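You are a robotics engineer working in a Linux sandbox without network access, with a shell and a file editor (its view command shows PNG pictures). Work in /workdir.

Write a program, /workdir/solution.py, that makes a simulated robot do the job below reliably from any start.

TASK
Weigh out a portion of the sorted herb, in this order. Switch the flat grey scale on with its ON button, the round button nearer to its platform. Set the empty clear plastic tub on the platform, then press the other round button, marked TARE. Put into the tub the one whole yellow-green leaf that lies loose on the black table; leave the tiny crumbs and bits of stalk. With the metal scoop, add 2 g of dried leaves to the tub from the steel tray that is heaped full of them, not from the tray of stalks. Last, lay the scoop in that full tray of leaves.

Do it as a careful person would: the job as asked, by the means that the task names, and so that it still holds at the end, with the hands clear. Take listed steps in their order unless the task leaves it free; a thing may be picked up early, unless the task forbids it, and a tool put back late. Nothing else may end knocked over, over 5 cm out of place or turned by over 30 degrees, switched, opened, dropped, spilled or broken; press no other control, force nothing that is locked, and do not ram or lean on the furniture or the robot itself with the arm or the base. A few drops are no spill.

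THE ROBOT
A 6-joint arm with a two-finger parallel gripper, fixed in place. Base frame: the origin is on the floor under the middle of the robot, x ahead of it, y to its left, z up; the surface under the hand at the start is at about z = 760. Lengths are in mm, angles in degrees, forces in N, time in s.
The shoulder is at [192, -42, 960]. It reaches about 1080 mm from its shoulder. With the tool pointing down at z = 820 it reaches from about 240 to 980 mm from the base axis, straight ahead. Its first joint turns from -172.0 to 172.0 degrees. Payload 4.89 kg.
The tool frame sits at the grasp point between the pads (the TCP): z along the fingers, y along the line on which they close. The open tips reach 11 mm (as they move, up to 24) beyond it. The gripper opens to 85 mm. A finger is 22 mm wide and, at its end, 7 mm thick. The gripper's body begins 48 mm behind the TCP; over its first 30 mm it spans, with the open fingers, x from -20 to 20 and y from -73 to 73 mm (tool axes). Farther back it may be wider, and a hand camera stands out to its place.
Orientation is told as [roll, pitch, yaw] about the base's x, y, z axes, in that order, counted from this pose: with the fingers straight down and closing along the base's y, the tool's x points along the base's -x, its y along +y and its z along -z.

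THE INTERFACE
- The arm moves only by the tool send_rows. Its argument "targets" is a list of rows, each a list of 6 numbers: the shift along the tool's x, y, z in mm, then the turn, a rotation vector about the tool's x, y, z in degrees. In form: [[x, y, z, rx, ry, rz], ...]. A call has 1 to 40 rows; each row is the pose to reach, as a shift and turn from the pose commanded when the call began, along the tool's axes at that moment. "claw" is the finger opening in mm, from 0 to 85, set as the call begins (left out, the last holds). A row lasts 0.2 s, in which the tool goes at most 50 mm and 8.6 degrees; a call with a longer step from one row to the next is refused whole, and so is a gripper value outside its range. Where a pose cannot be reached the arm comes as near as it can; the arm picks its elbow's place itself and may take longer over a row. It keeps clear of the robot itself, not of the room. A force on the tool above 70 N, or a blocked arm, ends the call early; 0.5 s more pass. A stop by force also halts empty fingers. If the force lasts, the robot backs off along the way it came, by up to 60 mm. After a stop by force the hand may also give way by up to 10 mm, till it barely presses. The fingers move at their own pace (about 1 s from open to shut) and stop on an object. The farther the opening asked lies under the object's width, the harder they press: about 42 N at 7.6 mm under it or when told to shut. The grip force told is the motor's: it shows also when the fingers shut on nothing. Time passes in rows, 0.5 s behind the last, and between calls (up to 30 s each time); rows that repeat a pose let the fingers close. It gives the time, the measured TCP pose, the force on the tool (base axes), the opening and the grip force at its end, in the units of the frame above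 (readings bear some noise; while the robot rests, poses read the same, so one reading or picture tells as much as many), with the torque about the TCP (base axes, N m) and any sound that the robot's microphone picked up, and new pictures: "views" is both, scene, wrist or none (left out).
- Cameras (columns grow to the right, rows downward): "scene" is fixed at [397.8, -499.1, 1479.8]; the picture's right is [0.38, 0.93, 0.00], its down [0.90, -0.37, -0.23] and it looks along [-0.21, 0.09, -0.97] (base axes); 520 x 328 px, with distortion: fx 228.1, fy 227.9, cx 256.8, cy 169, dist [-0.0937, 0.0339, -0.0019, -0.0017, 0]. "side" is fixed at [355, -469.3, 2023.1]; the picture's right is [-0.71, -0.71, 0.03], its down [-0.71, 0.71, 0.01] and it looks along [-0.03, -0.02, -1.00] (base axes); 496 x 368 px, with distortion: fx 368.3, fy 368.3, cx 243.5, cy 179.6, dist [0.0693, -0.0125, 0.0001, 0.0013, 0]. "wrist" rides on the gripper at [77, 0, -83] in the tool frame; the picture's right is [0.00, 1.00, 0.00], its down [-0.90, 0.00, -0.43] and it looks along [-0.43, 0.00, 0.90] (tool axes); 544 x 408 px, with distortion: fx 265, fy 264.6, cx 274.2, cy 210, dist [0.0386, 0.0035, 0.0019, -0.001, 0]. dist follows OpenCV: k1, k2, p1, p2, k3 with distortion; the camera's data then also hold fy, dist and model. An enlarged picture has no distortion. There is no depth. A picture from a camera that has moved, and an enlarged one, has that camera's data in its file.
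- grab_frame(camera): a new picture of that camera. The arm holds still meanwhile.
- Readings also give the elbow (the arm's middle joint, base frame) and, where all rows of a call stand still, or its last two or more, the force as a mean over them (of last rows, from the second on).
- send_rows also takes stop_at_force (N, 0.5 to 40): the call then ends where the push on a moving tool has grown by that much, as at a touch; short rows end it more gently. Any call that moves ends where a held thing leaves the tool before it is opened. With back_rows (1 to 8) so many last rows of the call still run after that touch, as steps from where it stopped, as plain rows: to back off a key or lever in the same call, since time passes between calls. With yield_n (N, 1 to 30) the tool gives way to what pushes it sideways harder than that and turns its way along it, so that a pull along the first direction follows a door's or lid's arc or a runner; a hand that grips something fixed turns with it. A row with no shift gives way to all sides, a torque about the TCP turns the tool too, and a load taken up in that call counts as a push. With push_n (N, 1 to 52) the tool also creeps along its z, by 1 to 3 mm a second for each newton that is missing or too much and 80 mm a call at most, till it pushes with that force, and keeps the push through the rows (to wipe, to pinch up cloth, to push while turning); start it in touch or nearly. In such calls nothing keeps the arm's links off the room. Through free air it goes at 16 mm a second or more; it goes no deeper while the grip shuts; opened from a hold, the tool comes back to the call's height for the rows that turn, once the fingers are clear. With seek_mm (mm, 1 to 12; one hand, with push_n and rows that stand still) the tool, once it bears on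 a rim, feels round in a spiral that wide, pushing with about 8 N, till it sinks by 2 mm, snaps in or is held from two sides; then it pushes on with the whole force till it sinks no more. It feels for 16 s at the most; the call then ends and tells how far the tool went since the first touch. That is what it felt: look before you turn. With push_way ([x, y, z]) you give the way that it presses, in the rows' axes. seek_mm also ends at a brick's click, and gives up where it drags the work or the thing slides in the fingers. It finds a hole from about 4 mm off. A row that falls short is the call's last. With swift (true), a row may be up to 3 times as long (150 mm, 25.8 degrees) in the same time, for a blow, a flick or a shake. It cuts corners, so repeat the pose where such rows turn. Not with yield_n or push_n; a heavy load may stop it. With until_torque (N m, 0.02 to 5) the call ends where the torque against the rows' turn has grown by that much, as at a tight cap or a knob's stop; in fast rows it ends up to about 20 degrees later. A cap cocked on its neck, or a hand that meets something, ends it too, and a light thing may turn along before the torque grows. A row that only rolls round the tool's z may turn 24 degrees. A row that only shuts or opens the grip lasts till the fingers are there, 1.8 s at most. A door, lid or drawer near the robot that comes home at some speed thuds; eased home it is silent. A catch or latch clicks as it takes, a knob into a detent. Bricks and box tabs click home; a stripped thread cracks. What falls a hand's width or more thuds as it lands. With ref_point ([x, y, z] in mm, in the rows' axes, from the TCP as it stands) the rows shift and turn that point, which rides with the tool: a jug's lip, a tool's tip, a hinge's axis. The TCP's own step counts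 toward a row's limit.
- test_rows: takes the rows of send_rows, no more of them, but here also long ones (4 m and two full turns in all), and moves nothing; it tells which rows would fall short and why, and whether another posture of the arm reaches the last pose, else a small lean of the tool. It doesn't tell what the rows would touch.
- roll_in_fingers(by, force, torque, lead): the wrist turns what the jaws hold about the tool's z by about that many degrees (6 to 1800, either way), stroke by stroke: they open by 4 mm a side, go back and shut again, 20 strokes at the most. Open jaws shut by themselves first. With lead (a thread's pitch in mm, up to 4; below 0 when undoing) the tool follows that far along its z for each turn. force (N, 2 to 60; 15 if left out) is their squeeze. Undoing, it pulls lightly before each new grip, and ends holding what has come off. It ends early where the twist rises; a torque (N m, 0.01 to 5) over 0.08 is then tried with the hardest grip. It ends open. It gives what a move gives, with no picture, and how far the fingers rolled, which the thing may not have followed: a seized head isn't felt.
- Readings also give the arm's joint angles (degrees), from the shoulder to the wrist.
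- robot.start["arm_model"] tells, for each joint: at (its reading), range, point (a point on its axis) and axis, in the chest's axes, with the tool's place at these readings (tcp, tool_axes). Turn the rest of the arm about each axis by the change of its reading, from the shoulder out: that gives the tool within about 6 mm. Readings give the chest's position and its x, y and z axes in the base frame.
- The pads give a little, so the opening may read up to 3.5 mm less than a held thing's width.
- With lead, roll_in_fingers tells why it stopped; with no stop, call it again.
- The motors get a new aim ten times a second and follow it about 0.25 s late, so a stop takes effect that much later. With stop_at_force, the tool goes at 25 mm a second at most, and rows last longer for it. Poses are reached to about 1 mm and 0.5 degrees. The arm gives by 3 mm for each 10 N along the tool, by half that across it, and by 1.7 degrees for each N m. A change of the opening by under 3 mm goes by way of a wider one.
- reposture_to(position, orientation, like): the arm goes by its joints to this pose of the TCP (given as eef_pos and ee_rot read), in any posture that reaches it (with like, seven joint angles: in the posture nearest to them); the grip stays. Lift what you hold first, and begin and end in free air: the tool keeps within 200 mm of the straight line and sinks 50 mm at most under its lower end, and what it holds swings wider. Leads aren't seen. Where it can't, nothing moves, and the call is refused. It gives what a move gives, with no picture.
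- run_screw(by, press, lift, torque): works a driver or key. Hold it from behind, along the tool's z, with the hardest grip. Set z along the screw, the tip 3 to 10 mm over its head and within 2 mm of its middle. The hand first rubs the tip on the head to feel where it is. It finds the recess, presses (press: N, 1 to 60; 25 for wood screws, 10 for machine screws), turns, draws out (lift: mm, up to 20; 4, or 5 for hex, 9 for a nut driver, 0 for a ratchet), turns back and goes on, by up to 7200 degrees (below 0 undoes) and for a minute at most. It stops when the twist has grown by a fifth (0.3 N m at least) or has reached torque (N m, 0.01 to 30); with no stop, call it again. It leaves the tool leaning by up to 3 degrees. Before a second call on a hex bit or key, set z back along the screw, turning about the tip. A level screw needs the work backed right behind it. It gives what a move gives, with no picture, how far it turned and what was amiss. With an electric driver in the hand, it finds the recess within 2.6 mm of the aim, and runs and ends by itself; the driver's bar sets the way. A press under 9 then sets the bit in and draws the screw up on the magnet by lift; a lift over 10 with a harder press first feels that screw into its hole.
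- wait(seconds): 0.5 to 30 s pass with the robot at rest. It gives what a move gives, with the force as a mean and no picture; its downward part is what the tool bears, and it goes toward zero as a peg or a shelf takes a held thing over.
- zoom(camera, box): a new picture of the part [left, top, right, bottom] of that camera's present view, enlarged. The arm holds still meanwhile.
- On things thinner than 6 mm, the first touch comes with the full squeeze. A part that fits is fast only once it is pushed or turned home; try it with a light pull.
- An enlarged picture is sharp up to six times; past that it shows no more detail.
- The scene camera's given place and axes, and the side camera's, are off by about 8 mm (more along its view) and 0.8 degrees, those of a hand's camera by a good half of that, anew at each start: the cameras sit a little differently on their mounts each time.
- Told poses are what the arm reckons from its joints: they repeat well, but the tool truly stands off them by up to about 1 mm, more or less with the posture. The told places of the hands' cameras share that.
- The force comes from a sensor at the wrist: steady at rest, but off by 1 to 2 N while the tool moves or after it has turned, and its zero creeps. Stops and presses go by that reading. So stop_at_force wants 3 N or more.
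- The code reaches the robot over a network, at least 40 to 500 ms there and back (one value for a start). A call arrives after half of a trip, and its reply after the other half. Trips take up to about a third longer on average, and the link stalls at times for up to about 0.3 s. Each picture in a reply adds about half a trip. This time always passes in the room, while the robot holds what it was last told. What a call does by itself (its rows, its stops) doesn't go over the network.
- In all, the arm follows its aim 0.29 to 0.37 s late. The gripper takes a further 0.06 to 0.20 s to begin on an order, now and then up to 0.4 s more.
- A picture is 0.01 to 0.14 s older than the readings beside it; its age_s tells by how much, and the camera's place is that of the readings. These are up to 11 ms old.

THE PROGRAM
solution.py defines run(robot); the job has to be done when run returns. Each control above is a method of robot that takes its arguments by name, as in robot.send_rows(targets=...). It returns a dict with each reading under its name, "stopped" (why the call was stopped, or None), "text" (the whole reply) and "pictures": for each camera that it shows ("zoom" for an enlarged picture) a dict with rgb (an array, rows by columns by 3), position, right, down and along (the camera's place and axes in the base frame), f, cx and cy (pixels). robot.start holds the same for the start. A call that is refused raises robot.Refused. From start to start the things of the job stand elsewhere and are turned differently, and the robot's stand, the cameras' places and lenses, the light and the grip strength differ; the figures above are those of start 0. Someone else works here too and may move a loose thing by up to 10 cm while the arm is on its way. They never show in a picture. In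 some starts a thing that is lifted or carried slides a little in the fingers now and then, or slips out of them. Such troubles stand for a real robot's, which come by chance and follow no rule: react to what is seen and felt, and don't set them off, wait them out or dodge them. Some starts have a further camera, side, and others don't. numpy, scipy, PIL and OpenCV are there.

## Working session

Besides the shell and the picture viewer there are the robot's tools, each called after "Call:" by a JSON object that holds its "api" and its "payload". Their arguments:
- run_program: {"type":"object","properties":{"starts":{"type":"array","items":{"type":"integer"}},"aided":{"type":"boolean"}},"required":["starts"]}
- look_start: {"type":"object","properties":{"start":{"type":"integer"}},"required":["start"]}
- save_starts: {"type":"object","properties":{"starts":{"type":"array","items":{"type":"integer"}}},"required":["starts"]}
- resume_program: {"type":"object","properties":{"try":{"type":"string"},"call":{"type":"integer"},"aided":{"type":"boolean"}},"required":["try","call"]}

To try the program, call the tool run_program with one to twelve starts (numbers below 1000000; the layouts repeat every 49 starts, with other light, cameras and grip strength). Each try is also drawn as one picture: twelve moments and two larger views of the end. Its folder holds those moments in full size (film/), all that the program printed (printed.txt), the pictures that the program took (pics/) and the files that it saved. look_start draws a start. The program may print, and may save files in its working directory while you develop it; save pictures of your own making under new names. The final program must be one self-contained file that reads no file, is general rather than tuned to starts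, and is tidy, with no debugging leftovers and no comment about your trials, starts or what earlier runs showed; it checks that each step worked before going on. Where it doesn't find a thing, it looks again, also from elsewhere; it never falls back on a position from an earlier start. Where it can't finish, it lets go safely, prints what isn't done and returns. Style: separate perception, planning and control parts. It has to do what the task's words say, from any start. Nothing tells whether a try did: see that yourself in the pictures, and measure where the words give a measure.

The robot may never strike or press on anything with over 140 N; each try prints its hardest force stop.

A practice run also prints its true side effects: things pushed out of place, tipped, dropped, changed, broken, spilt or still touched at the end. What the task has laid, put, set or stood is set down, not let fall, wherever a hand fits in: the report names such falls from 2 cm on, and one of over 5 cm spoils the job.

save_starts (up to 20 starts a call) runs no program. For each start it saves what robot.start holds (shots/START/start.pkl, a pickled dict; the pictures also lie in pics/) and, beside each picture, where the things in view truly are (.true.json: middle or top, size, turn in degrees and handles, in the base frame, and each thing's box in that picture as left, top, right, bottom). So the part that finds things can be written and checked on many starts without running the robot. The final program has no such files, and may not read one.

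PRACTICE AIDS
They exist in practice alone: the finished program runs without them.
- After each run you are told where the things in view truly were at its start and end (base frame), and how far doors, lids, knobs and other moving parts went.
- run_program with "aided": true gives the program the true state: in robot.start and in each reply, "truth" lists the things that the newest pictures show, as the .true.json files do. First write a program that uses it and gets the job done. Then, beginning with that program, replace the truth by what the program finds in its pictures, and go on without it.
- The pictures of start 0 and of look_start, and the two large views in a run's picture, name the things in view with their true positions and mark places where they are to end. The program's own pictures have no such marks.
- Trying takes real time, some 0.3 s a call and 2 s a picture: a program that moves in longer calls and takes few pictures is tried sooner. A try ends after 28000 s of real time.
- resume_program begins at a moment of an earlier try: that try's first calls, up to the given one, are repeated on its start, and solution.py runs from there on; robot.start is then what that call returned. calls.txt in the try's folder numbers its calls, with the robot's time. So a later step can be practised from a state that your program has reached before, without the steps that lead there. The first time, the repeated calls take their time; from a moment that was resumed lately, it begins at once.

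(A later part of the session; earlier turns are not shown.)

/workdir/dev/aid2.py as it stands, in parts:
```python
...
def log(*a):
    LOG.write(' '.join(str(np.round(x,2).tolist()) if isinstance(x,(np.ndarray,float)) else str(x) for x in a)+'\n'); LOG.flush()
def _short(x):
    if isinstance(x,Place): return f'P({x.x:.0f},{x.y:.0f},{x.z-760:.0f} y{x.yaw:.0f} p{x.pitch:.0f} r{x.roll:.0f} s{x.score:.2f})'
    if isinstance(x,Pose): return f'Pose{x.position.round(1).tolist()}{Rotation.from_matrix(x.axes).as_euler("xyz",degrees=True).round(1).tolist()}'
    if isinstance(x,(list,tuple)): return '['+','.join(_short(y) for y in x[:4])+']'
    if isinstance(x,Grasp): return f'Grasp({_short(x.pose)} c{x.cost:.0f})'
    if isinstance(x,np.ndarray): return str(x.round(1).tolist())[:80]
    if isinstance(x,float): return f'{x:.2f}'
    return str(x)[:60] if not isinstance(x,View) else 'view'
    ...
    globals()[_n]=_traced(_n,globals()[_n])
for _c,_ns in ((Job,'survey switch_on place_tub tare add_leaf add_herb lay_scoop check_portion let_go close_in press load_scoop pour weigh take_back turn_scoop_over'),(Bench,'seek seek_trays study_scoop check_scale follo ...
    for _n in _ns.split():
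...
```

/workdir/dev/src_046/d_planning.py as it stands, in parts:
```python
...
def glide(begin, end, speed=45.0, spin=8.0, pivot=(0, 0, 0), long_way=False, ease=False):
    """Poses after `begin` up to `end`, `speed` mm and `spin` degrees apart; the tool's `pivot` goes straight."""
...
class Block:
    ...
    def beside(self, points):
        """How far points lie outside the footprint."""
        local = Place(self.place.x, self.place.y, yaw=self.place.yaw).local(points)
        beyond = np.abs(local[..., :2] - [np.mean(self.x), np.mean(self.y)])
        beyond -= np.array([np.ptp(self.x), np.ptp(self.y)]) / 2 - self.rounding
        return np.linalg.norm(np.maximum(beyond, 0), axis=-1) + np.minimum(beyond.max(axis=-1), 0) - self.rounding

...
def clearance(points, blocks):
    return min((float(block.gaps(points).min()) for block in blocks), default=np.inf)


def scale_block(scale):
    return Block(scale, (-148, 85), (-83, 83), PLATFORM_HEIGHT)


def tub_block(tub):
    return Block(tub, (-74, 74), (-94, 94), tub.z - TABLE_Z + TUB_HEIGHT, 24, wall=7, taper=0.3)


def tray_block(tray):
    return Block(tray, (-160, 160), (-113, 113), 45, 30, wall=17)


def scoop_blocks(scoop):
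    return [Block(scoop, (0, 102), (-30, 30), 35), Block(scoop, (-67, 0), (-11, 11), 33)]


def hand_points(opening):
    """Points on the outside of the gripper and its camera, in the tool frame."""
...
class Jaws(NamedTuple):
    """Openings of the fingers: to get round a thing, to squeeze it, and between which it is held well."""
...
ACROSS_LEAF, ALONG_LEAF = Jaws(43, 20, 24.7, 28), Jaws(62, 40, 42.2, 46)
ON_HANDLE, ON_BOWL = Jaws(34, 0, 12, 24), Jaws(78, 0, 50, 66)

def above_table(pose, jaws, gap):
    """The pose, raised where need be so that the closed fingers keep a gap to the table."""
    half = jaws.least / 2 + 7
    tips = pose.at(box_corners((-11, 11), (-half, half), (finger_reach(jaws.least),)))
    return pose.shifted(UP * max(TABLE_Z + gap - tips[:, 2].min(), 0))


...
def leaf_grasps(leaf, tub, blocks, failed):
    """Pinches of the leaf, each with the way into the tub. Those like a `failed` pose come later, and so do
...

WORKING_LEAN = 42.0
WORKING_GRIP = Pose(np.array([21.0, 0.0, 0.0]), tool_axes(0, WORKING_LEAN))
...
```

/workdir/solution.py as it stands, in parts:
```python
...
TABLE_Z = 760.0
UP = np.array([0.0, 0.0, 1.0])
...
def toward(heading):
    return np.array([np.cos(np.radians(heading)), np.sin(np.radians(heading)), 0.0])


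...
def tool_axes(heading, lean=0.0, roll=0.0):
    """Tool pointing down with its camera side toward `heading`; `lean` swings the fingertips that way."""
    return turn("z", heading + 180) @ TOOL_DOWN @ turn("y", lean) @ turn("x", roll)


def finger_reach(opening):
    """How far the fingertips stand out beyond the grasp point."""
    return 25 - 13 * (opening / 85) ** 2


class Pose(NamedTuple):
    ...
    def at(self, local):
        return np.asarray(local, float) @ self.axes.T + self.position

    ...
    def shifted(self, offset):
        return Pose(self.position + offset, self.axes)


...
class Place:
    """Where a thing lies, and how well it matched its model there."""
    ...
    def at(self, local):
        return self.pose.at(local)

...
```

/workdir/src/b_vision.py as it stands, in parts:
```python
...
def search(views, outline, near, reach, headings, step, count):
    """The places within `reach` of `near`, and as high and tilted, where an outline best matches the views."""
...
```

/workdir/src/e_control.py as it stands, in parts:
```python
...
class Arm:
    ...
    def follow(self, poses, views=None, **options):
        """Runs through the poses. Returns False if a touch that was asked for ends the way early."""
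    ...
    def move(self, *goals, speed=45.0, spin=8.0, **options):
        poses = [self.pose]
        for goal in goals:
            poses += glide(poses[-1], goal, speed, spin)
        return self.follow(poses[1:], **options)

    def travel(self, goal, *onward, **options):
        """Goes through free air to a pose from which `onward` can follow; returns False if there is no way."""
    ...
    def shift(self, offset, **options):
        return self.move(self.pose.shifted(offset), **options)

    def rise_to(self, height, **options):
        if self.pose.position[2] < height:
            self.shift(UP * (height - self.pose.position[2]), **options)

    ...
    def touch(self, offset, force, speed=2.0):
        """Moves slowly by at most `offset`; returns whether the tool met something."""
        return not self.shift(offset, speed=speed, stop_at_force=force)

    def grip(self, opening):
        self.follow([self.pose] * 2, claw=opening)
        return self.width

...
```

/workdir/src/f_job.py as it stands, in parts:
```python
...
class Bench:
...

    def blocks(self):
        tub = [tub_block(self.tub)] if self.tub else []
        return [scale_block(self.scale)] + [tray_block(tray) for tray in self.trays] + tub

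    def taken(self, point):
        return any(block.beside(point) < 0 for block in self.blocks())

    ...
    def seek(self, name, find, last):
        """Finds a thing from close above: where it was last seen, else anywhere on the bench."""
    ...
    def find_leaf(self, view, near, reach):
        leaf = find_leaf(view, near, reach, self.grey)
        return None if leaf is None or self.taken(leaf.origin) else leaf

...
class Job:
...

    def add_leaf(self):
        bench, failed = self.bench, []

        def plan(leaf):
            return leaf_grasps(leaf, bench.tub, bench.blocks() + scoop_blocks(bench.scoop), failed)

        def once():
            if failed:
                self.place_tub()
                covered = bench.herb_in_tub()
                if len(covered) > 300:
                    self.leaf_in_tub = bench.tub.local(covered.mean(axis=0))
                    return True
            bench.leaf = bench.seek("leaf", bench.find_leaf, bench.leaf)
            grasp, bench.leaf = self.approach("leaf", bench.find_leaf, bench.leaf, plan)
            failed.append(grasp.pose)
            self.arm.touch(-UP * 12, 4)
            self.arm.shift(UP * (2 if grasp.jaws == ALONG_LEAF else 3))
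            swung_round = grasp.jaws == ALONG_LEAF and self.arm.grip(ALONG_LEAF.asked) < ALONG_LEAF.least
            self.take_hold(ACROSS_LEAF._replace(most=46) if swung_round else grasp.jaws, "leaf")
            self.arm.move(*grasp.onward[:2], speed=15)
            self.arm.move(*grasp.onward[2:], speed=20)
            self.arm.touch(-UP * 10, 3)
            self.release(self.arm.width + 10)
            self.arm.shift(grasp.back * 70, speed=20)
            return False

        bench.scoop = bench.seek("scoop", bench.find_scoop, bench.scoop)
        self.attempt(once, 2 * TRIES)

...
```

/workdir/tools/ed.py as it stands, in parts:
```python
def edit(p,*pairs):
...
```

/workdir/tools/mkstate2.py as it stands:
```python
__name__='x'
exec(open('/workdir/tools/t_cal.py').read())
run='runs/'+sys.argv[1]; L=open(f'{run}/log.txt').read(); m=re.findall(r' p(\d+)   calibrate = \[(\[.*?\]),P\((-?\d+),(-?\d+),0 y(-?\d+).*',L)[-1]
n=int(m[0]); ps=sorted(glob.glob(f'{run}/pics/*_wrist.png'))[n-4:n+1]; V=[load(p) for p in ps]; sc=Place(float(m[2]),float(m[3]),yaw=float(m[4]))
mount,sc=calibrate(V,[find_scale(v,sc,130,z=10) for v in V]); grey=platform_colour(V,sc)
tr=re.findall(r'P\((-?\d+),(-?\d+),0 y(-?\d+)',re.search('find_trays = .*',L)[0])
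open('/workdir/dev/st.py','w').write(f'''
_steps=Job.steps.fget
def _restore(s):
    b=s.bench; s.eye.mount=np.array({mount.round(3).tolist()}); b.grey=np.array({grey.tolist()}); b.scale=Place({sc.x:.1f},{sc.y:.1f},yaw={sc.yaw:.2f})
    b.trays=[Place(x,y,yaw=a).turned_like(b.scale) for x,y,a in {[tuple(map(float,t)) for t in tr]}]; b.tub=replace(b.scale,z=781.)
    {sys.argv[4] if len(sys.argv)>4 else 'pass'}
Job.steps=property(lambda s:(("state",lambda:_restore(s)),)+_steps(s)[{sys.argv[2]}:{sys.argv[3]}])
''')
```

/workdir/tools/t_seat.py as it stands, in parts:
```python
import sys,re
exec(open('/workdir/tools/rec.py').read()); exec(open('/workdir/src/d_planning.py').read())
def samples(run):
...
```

```bash
cd /workdir && python3 - <<'E'
import re,glob,numpy as np
for f in sorted(glob.glob('runs/04[0-7]*/log.txt')):
    L=open(f).read(); m=re.search(r'calibrate = \[(\[.*?\]),P\((-?\d+),(-?\d+),0 y(-?\d+).*',L)
    if not m or '> add_leaf' not in L: continue
    seg=L[L.index('> add_leaf'):].split('> add_herb')[0]; out=[]
    for part in seg.split('close_in = ')[1:]:
        g=re.match(r'\[Grasp\(Pose\[.*?\]\[(.*?), (.*?), (.*?)\] c(-?\d+)\),P\((-?\d+),(-?\d+),0 y(-?\d+)',part)
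        if not g: continue
        a=np.radians(float(m[4])); d=np.array([float(g[5])-float(m[2]),float(g[6])-float(m[3])]); x,y=d@[np.cos(a),np.sin(a)],d@[-np.sin(a),np.cos(a)]
        head=part.split('> place_tub')[0]; res='slip' if 'slipped' in head else 'miss' if 'MISHAP' in head else 'OK'
        out.append(f"({x:.0f},{y:.0f})c{g[4]} w{re.findall(r'grip = ([\d.]+)',head)[0][:4]} {res};")
    print(f[5:-8],*out)
E
```

```text
040_start0
040_start12
040_start15
040_start18
040_start21
040_start26
040_start29
040_start35
040_start7
040_start9
042_start0 (-24,142)c32 w25.2 OK;
042_start21 (29,431)c3 w25.5 OK;
042_start26 (-58,116)c80 w40.3 miss; (-59,132)c2 w25.6 OK;
042_start29 (46,155)c13 w24.8 OK;
042_start35 (27,125)c80 w52.0 slip; (26,124)c129 w54.1 slip; (25,123)c135 w20.0 miss; (32,150)c65 w25.3 OK;
042_start9 (-90,404)c4 w25.7 OK;
046_start14 (-133,330)c4 w25.7 slip; (-46,284)c3 w20.3 miss; (-49,284)c15 w20.3 miss; (-47,285)c46 w41.7 slip; (-65,280)c62 w43.3 OK;
046_start21 (36,429)c3 w25.5 OK;
046_start22 (22,169)c4 w25.5 OK;
046_start26 (-59,115)c80 w41.2 slip; (-59,110)c149 w27.5 slip; (-57,109)c85 w20.3 miss; (-59,103)c199 w20.0 miss; (-59,112)c68 w25.6 OK;
046_start29 (46,155)c13 w24.8 OK;
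046_start3 (-31,165)c2 w25.6 OK;
046_start31 (-200,252)c2 w25.6 OK;
046_start33 (22,404)c1 w25.7 OK;
046_start5 (-91,252)c3 w25.5 OK;
046_start9 (-98,401)c4 w25.7 OK;
047_start50 (25,135)c4 w25.5 OK;
047_start51 (-190,223)c4 w25.5 OK;
047_start53 (-86,233)c1 w25.6 OK;
047_start57 (-118,222)c4 w25.7 OK;
047_start59 (-134,231)c3 w25.7 OK;
047_start60 (-23,194)c2 w25.7 OK;
047_start62 (-1,382)c4 w25.7 OK;
047_start65 (25,163)c1 w25.6 slip; (8,121)c118 w20.4 miss;
047_start66 (-76,243)c3 w25.6 OK;
047_start68 (-96,222)c0 w25.5 OK;
```

```bash
cd /workdir && python3 - <<'E'
exec(open('/workdir/tools/ed.py').read())
edit('d_planning.py',
('''ON_HANDLE, ON_BOWL = Jaws''','''SHUT = Jaws(0, 0, 0, 0)
ON_HANDLE, ON_BOWL = Jaws'''),
('''WORKING_LEAN = 42.0''','''def is_hemmed_in(leaf, grasps, blocks):
    """Whether the leaf lies so close to other things that only awkward pinches are left."""
    return room_round(leaf.origin, blocks) < 45 and not (grasps and grasps[0].cost < 70)


def leaf_strokes(leaf, blocks):
    """Ways for the shut fingertips to draw the leaf into the open: each is (above, just over it, the stroke)."""
    headings = sorted(range(0, 360, 20), key=lambda heading: -room_round(leaf.origin + toward(heading) * 50, blocks))
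    for heading, offset, lean, side in product(headings[:4], (-5, 0, 5), (0, 12, 24), (1, -1)):
        axes, stroke = tool_axes(heading + 90 - 90 * side, -side * lean), toward(heading) * 40
        tip = axes @ [side * min(0.6 * lean, 10), 0, finger_reach(0)]
        pose = above_table(Pose(leaf.origin + toward(heading) * offset - tip, axes), SHUT, 3)
        if min(clearance(pose.shifted(part * stroke).at(hand_points(0)), blocks) for part in (0, 0.5, 1)) > 4:
            yield pose.shifted(-100 * axes[:, 2]), pose.shifted(UP * 9), stroke


WORKING_LEAN = 42.0'''),
('''def scale_block(scale):''','''def room_round(point, blocks):
    return min(float(block.beside(point)) for block in blocks)


def scale_block(scale):'''))
edit('e_control.py',
('''    def grip(self, opening):''','''    def wipe(self, offset, force):
        """Presses down on what the tool touches, and slides on with that force."""
        poses = [self.pose] * 4 + glide(self.pose, self.pose.shifted(offset), 6)
        self.follow(poses, push_n=force, push_way=(-UP @ self.pose.axes).tolist())

    def grip(self, opening):'''))
edit('f_job.py',
('return any(block.beside(point) < 0 for block in self.blocks())','return room_round(point, self.blocks()) < 0'),
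('''        return None if leaf is None or self.taken(leaf.origin) else leaf''','''        return leaf if leaf and room_round(leaf.origin, self.blocks(with_tub=False)) > 0 else None'''),
('''    def blocks(self):
        tub = [tub_block(self.tub)] if self.tub else []''','''    def blocks(self, with_tub=True):
        tub = [tub_block(self.tub)] if self.tub and with_tub else []'''),
('''    def add_leaf(self):
        bench, failed = self.bench, []

        def plan(leaf):
            return leaf_grasps(leaf, bench.tub, bench.blocks() + scoop_blocks(bench.scoop), failed)
''','''    def draw_leaf_out(self, blocks):
        """Lays the fingertips on the leaf and draws it away from other things; False if there is no way."""
        self.arm.rise_to(TABLE_Z + 120, speed=25)
        for above, over, stroke in leaf_strokes(self.bench.leaf, blocks):
            if self.arm.travel(above, over, over.shifted(stroke), claw=0):
                if self.arm.move(over, speed=10, stop_at_force=4):
                    self.arm.touch(-UP * 14, 3)
                    self.arm.wipe(stroke, 3)
                self.arm.shift(above.position - over.position, speed=20)
                return True
        return False

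    def seek_free_leaf(self, plan, blocks):
        """Finds the leaf, and first draws it into the open if it is hemmed in."""
        bench = self.bench
        for strokes_left in reversed(range(5)):
            bench.leaf = bench.seek("leaf", bench.find_leaf, bench.leaf)
            if not (strokes_left and is_hemmed_in(bench.leaf, plan(bench.leaf), blocks) and self.draw_leaf_out(blocks)):
                return

    def add_leaf(self):
        bench, failed = self.bench, []

        def blocks():
            return bench.blocks() + scoop_blocks(bench.scoop)

        def plan(leaf):
            return leaf_grasps(leaf, bench.tub, blocks(), failed)
'''),
('''            bench.leaf = bench.seek("leaf", bench.find_leaf, bench.leaf)
            grasp, bench.leaf''','''            self.seek_free_leaf(plan, blocks())
            grasp, bench.leaf'''))
E
sed -i 's/weigh take_back turn_scoop_over/weigh take_back turn_scoop_over draw_leaf_out/' dev/aid2.py
python3 tools/mkstate2.py 047_start65 4 5 "s.arm.shift(-s.arm.pose.axes[:,2]*100,speed=15)"; ./build.sh aid2 r3 st; cd /tmp/w; python3 - <<'E'
exec(open('/workdir/solution.py').read())
sc=Place(0,0); B=[scale_block(sc),tub_block(Place(0,0,781)),tray_block(Place(260,294)),tray_block(Place(285,64))]
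for x,y,a in ((13,99,-48),(20,94,-16),(-59,115,-10),(27,125,30),(105,160,0),(100,30,90),(-120,97,0),(8,121,31)):
    leaf=Place(x,y,yaw=a); g=leaf_grasps(leaf,Place(0,0,781),B,[]); s=list(leaf_strokes(leaf,B))
    print((x,y),g and round(g[0].cost),is_hemmed_in(leaf,g,B),len(s),s and (_short(s[0][1]),s[0][2].round()))
E
```

```text
2060 solution.py
(13, 99) 233 True 0 []
(20, 94) [] True 0 []
(-59, 115) 80 True 38 ('Pose[-57.8, 108.3, 798.7][180.0, 12.0, 100.0]', array([-7., 39.,  0.]))
(27, 125) 118 True 42 ('Pose[28.2, 118.3, 798.7][180.0, 12.0, 100.0]', array([-7., 39.,  0.]))
(105, 160) 100 True 4 ('Pose[99.0, 160.0, 799.3][180.0, 24.0, 180.0]', array([-40.,   0.,   0.]))
(100, 30) 61 False 0 []
(-120, 97) 104 True 4 ('Pose[-119.1, 101.9, 797.0][180.0, 0.0, 80.0]', array([ 7., 39.,  0.]))
(8, 121) 118 True 32 ('Pose[7.3, 117.1, 799.3][180.0, 24.0, 80.0]', array([ 7., 39.,  0.]))
```

Call:
{"api": "resume_program", "payload": {"try": "047_start65", "call": 120, "aided": true}}

```text
start 65: the program ran to its end; ended at 851 s after 283 calls; force stops 0; side effects: none; picture: runs/052_start65/film.png
truly, at the start (base frame, mm): scale power button middle [483.0, -215.0, 777.0], slid to -0.0 (shut 0.0, open 2.0); weighing tub middle [443.0, -550.0, 782.0], turned 159.0 degrees; scale platform top [581.0, -200.0, 781.0], turned -90.0 degrees; scale tare button middle [462.0, -215.0, 777.0], slid to -0.0 (shut 0.0, open 2.0); stemmed leaf middle [606.0, -37.0, 763.0], turned -14.0 degrees; tea scoop middle [455.0, 93.0, 777.0], turned 130.0 degrees; herb tray middle [841.0, 94.0, 782.0], turned -90.0 degrees; herb tray top [841.0, 94.0, 763.0], turned -90.0 degrees; kitchen scale middle [550.0, -200.0, 770.0], turned -90.0 degrees
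truly, at the end (base frame, mm): scale power button middle [483.0, -215.0, 777.0], slid to -0.0 (shut 0.0, open 2.0); weighing tub middle [581.0, -206.0, 803.0], turned 180.0 degrees; scale platform top [581.0, -200.0, 781.0], turned -90.0 degrees; scale tare button middle [462.0, -215.0, 777.0], slid to -0.0 (shut 0.0, open 2.0); stemmed leaf middle [579.0, -228.0, 787.0], turned -46.0 degrees; tea scoop middle [455.0, 93.0, 777.0], turned 130.0 degrees; herb tray middle [841.0, 94.0, 782.0], turned -90.0 degrees; herb tray top [841.0, 94.0, 763.0], turned -90.0 degrees; kitchen scale middle [550.0, -200.0, 770.0], turned -90.0 degrees; leaf crumb middle [700.0, -280.0, 761.0], turned -80.0 degrees; stalk end middle [652.0, -102.0, 761.0], turned 60.0 degrees; small screw lid middle [660.0, -540.0, 767.0], turned -90.0 degrees; stalk tray middle [866.0, -136.0, 782.0], turned -90.0 degrees; open packing jar middle [725.0, -615.0, 812.0], turned -75.0 degrees; syrup pump middle [903.0, -530.0, 924.0], slid to -0.0 (shut 0.0, open 13.0)
truly, parts that move: scale power button slides from 0 (shut) to 2 (open) mm: -0 at the start, -0 to -0 on the way, -0 at the end; scale tare button slides from 0 (shut) to 2 (open) mm: -0 at the start, -0 to -0 on the way, -0 at the end; syrup pump slides from 0 (shut) to 13 (open) mm: -0 at the start, -0 to -0 on the way, -0 at the end
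Done: the leaf and 2 g of dried leaves are in the tub, and the scoop lies in the tray.
area -4
```

```bash
cd /workdir && grep -v "no:\|seek\|read_display\|let_go\|place_tub" runs/052_start65/log.txt | cut -c1-150 | sed 's/stop: stopped in row.*commanded pos/touch/'
```

```text
249s #1 > add_leaf
268s #10 p4   find_leaf = None
272s #12 p5   find_leaf = None
275s #14 p6   find_leaf = P(596,-101,0 y-51 p-0 r-0 s0.81)
279s #16 p7   find_leaf = None
283s #18 p8   find_leaf = None
286s #20 p9   find_leaf = P(595,-102,0 y-49 p-0 r-0 s0.84)
286s #20 > draw_leaf_out
286s #20 p9   draw_leaf_out = False
286s #20 > close_in leaf
294s #23 p10   find_leaf = P(595,-102,0 y-49 p-0 r-0 s0.82)
298s #24 p11   find_leaf = P(595,-101,0 y-48 p-0 r-0 s0.82)
301s #25 p12   find_leaf = P(594,-101,0 y-46 p-0 r-0 s0.72)
301s #25 p12   close_in = [Grasp(Pose[593.9, -92.1, 788.9][180.0, 15.0, 93.6] c228),P(594,-101,0 y-46 p-0 r-0 s0.72)]
   touch [595.1, -92.9, 783.1] [-0.6, 0.3, 0.6]
307s #28 p12   grip = 20.80
MISHAP the fingers did not get a good hold of the leaf
308s #29 p12   grip = 34.40
315s #32 p13   find_tub = P(582,-204,21 y1 p0 r0 s0.72)
324s #37 p16   find_leaf = P(594,-100,0 y-43 p-0 r-0 s0.68)
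324s #37 > draw_leaf_out
324s #37 p16   draw_leaf_out = False
324s #37 > close_in leaf
332s #40 p17   find_leaf = P(595,-101,0 y-51 p-0 r-0 s0.86)
337s #43 p18   find_leaf = P(594,-100,0 y-41 p-0 r-0 s0.66)
344s #46 p19   find_leaf = P(596,-101,0 y-50 p-0 r-0 s0.89)
350s #49 p20   find_leaf = P(595,-100,0 y-42 p-0 r-0 s0.66)
357s #52 p21   find_leaf = P(595,-101,0 y-50 p-0 r-0 s0.87)
362s #55 p22   find_leaf = P(595,-99,0 y-39 p-0 r-0 s0.66)
369s #58 p23   find_leaf = P(595,-101,0 y-52 p-0 r-0 s0.89)
375s #61 p24   find_leaf = P(594,-99,0 y-39 p-0 r-0 s0.59)
382s #64 p25   find_leaf = P(595,-102,0 y-52 p-0 r-0 s0.90)
387s #67 p26   find_leaf = P(594,-100,0 y-40 p-0 r-0 s0.62)
394s #70 p27   find_leaf = P(595,-101,0 y-51 p-0 r-0 s0.90)
400s #73 p28   find_leaf = P(594,-100,0 y-38 p-0 r-0 s0.58)
406s #76 p29   find_leaf = P(595,-101,0 y-51 p-0 r-0 s0.92)
412s #79 p30   find_leaf = P(594,-99,0 y-39 p-0 r-0 s0.64)
419s #82 p31   find_leaf = P(595,-101,0 y-52 p-0 r-0 s0.91)
424s #85 p32   find_leaf = P(595,-99,0 y-38 p-0 r-0 s0.57)
MISHAP the fingers did not get round the leaf
424s #85 close_in raised Mishap('the fingers did not get round the leaf')
426s #86 p32   grip = 85.30
428s #88 p33   find_tub = P(582,-204,21 y1 p0 r0 s0.72)
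438s #93 p36   find_leaf = P(595,-100,0 y-41 p-0 r-0 s0.66)
438s #93 > draw_leaf_out
438s #93 p36   draw_leaf_out = False
438s #93 > close_in leaf
446s #96 p37   find_leaf = P(595,-101,0 y-51 p-0 r-0 s0.88)
452s #99 p38   find_leaf = P(595,-99,0 y-39 p-0 r-0 s0.64)
459s #102 p39   find_leaf = P(595,-101,0 y-51 p-0 r-0 s0.87)
464s #105 p40   find_leaf = P(594,-100,0 y-42 p-0 r-0 s0.66)
472s #108 p41   find_leaf = P(595,-101,0 y-51 p-0 r-0 s0.91)
477s #111 p42   find_leaf = P(595,-99,0 y-41 p-0 r-0 s0.58)
484s #114 p43   find_leaf = P(595,-101,0 y-52 p-0 r-0 s0.87)
490s #117 p44   find_leaf = P(594,-99,0 y-38 p-0 r-0 s0.60)
496s #120 p45   find_leaf = P(595,-101,0 y-51 p-0 r-0 s0.91)
502s #123 p46   find_leaf = P(594,-99,0 y-40 p-0 r-0 s0.62)
509s #126 p47   find_leaf = P(595,-101,0 y-51 p-0 r-0 s0.89)
514s #129 p48   find_leaf = P(595,-100,0 y-42 p-0 r-0 s0.65)
522s #132 p49   find_leaf = P(595,-101,0 y-51 p-0 r-0 s0.87)
527s #135 p50   find_leaf = P(595,-99,0 y-41 p-0 r-0 s0.61)
534s #138 p51   find_leaf = P(595,-101,0 y-51 p-0 r-0 s0.88)
540s #141 p52   find_leaf = None
543s #143 p53   find_leaf = P(595,-99,0 y-39 p-0 r-0 s0.63)
MISHAP the fingers did not get round the leaf
543s #143 close_in raised Mishap('the fingers did not get round the leaf')
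544s #144 p53   grip = 85.30
548s #146 p54   find_tub = P(582,-204,21 y1 p0 r0 s0.72)
557s #151 p57   find_leaf = P(595,-99,0 y-41 p-0 r-0 s0.65)
557s #151 > draw_leaf_out
557s #151 p57   draw_leaf_out = False
557s #151 > close_in leaf
565s #154 p58   find_leaf = P(595,-101,0 y-51 p-0 r-0 s0.88)
571s #157 p59   find_leaf = P(594,-99,0 y-39 p-0 r-0 s0.61)
578s #160 p60   find_leaf = P(595,-101,0 y-51 p-0 r-0 s0.87)
583s #163 p61   find_leaf = P(594,-99,0 y-40 p-0 r-0 s0.61)
590s #166 p62   find_leaf = P(595,-101,0 y-51 p-0 r-0 s0.88)
596s #169 p63   find_leaf = P(594,-100,0 y-41 p-0 r-0 s0.57)
603s #172 p64   find_leaf = P(595,-101,0 y-51 p-0 r-0 s0.89)
608s #175 p65   find_leaf = P(594,-99,0 y-40 p-0 r-0 s0.60)
615s #178 p66   find_leaf = P(595,-101,0 y-51 p-0 r-0 s0.89)
621s #181 p67   find_leaf = P(595,-99,0 y-42 p-0 r-0 s0.67)
628s #184 p68   find_leaf = P(596,-101,0 y-51 p-0 r-0 s0.90)
634s #187 p69   find_leaf = P(594,-100,0 y-40 p-0 r-0 s0.65)
641s #190 p70   find_leaf = P(595,-101,0 y-51 p-0 r-0 s0.88)
646s #193 p71   find_leaf = P(594,-100,0 y-42 p-0 r-0 s0.59)
653s #196 p72   find_leaf = P(595,-101,0 y-50 p-0 r-0 s0.90)
657s #197 p73   find_leaf = P(594,-101,0 y-49 p-0 r-0 s0.67)
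660s #198 p74   find_leaf = None
660s #198 p74   close_in = [Grasp(Pose[596.5, -92.5, 788.2][180.0, 8.0, 75.7] c265),P(594,-101,0 y-49 p-0 r-0 s0.67)]
   touch [597.4, -93.3, 781.6] [-0.3, 0.7, 1.2]
666s #201 p74   grip = 20.40
MISHAP the fingers did not get a good hold of the leaf
667s #202 p74   grip = 34.40
674s #205 p75   find_tub = P(581,-207,21 y0 p0 r0 s0.75)
683s #210 p78   find_leaf = P(597,-98,0 y-62 p-0 r-0 s0.90)
683s #210 > draw_leaf_out
683s #210 p78   draw_leaf_out = False
683s #210 > close_in leaf
692s #213 p79   find_leaf = P(597,-99,0 y-66 p-0 r-0 s0.90)
696s #214 p80   find_leaf = P(597,-98,0 y-64 p-0 r-0 s0.74)
699s #215 p81   find_leaf = P(597,-98,0 y-61 p-0 r-0 s0.71)
699s #215 p81   close_in = [Grasp(Pose[596.4, -93.5, 788.2][180.0, 8.0, 93.8] c198),P(597,-98,0 y-61 p-0 r-0 s0.71)]
   touch [597.6, -95.2, 783.2] [-0.5, 0.2, 0.4]
705s #218 p81   grip = 22.90
MISHAP the fingers did not get a good hold of the leaf
707s #219 p81   grip = 37.20
713s #222 p82   find_tub = P(581,-207,21 y0 p0 r0 s0.75)
722s #227 p85   find_leaf = P(598,-98,0 y-59 p-0 r-0 s0.92)
722s #227 > draw_leaf_out
   touch [597.4, -92.5, 788.1] [-0.8, 0.3, 1.0]
740s #233 p85   draw_leaf_out = True
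746s #236 p86   find_leaf = P(594,-98,0 y-41 p-0 r-0 s0.99)
746s #236 > draw_leaf_out
   touch [593.0, -91.8, 788.2] [0.0, -0.3, 1.2]
764s #242 p86   draw_leaf_out = True
769s #245 p87   find_leaf = P(591,-88,0 y-47 p-0 r-0 s0.99)
769s #245 > draw_leaf_out
   touch [591.7, -91.8, 787.9] [0.0, 0.1, 0.9]
787s #251 p87   draw_leaf_out = True
792s #254 p88   find_leaf = P(589,-67,0 y-45 p-0 r-0 s0.99)
792s #254 > close_in leaf
800s #257 p89   find_leaf = P(589,-66,0 y-45 p-0 r-0 s0.99)
803s #258 p90   find_leaf = P(551,-12,0 y-47 p-0 r-0 s0.98)
809s #261 p91   find_leaf = P(551,-12,0 y-46 p-0 r-0 s0.99)
815s #264 p92   find_leaf = P(551,-12,0 y-47 p-0 r-0 s1.00)
818s #265 p93   find_leaf = P(551,-12,0 y-47 p-0 r-0 s1.00)
822s #266 p94   find_leaf = P(552,-12,0 y-50 p-0 r-0 s0.94)
822s #266 p94   close_in = [Grasp(Pose[551.7, -11.8, 786.9][180.0, 0.0, 129.5] c1),P(552,-12,0 y-50 p-0 r-0 s0.94)]
   touch [551.3, -12.0, 782.4] [0.5, 0.1, 0.4]
827s #269 p94   grip = 25.60
   touch [580.9, -229.1, 809.3] [0.1, 0.3, -0.2]
837s #273 p94   grip = 35.30
843s #277 p95   find_tub = P(581,-206,21 y0 p0 r0 s0.75)
```

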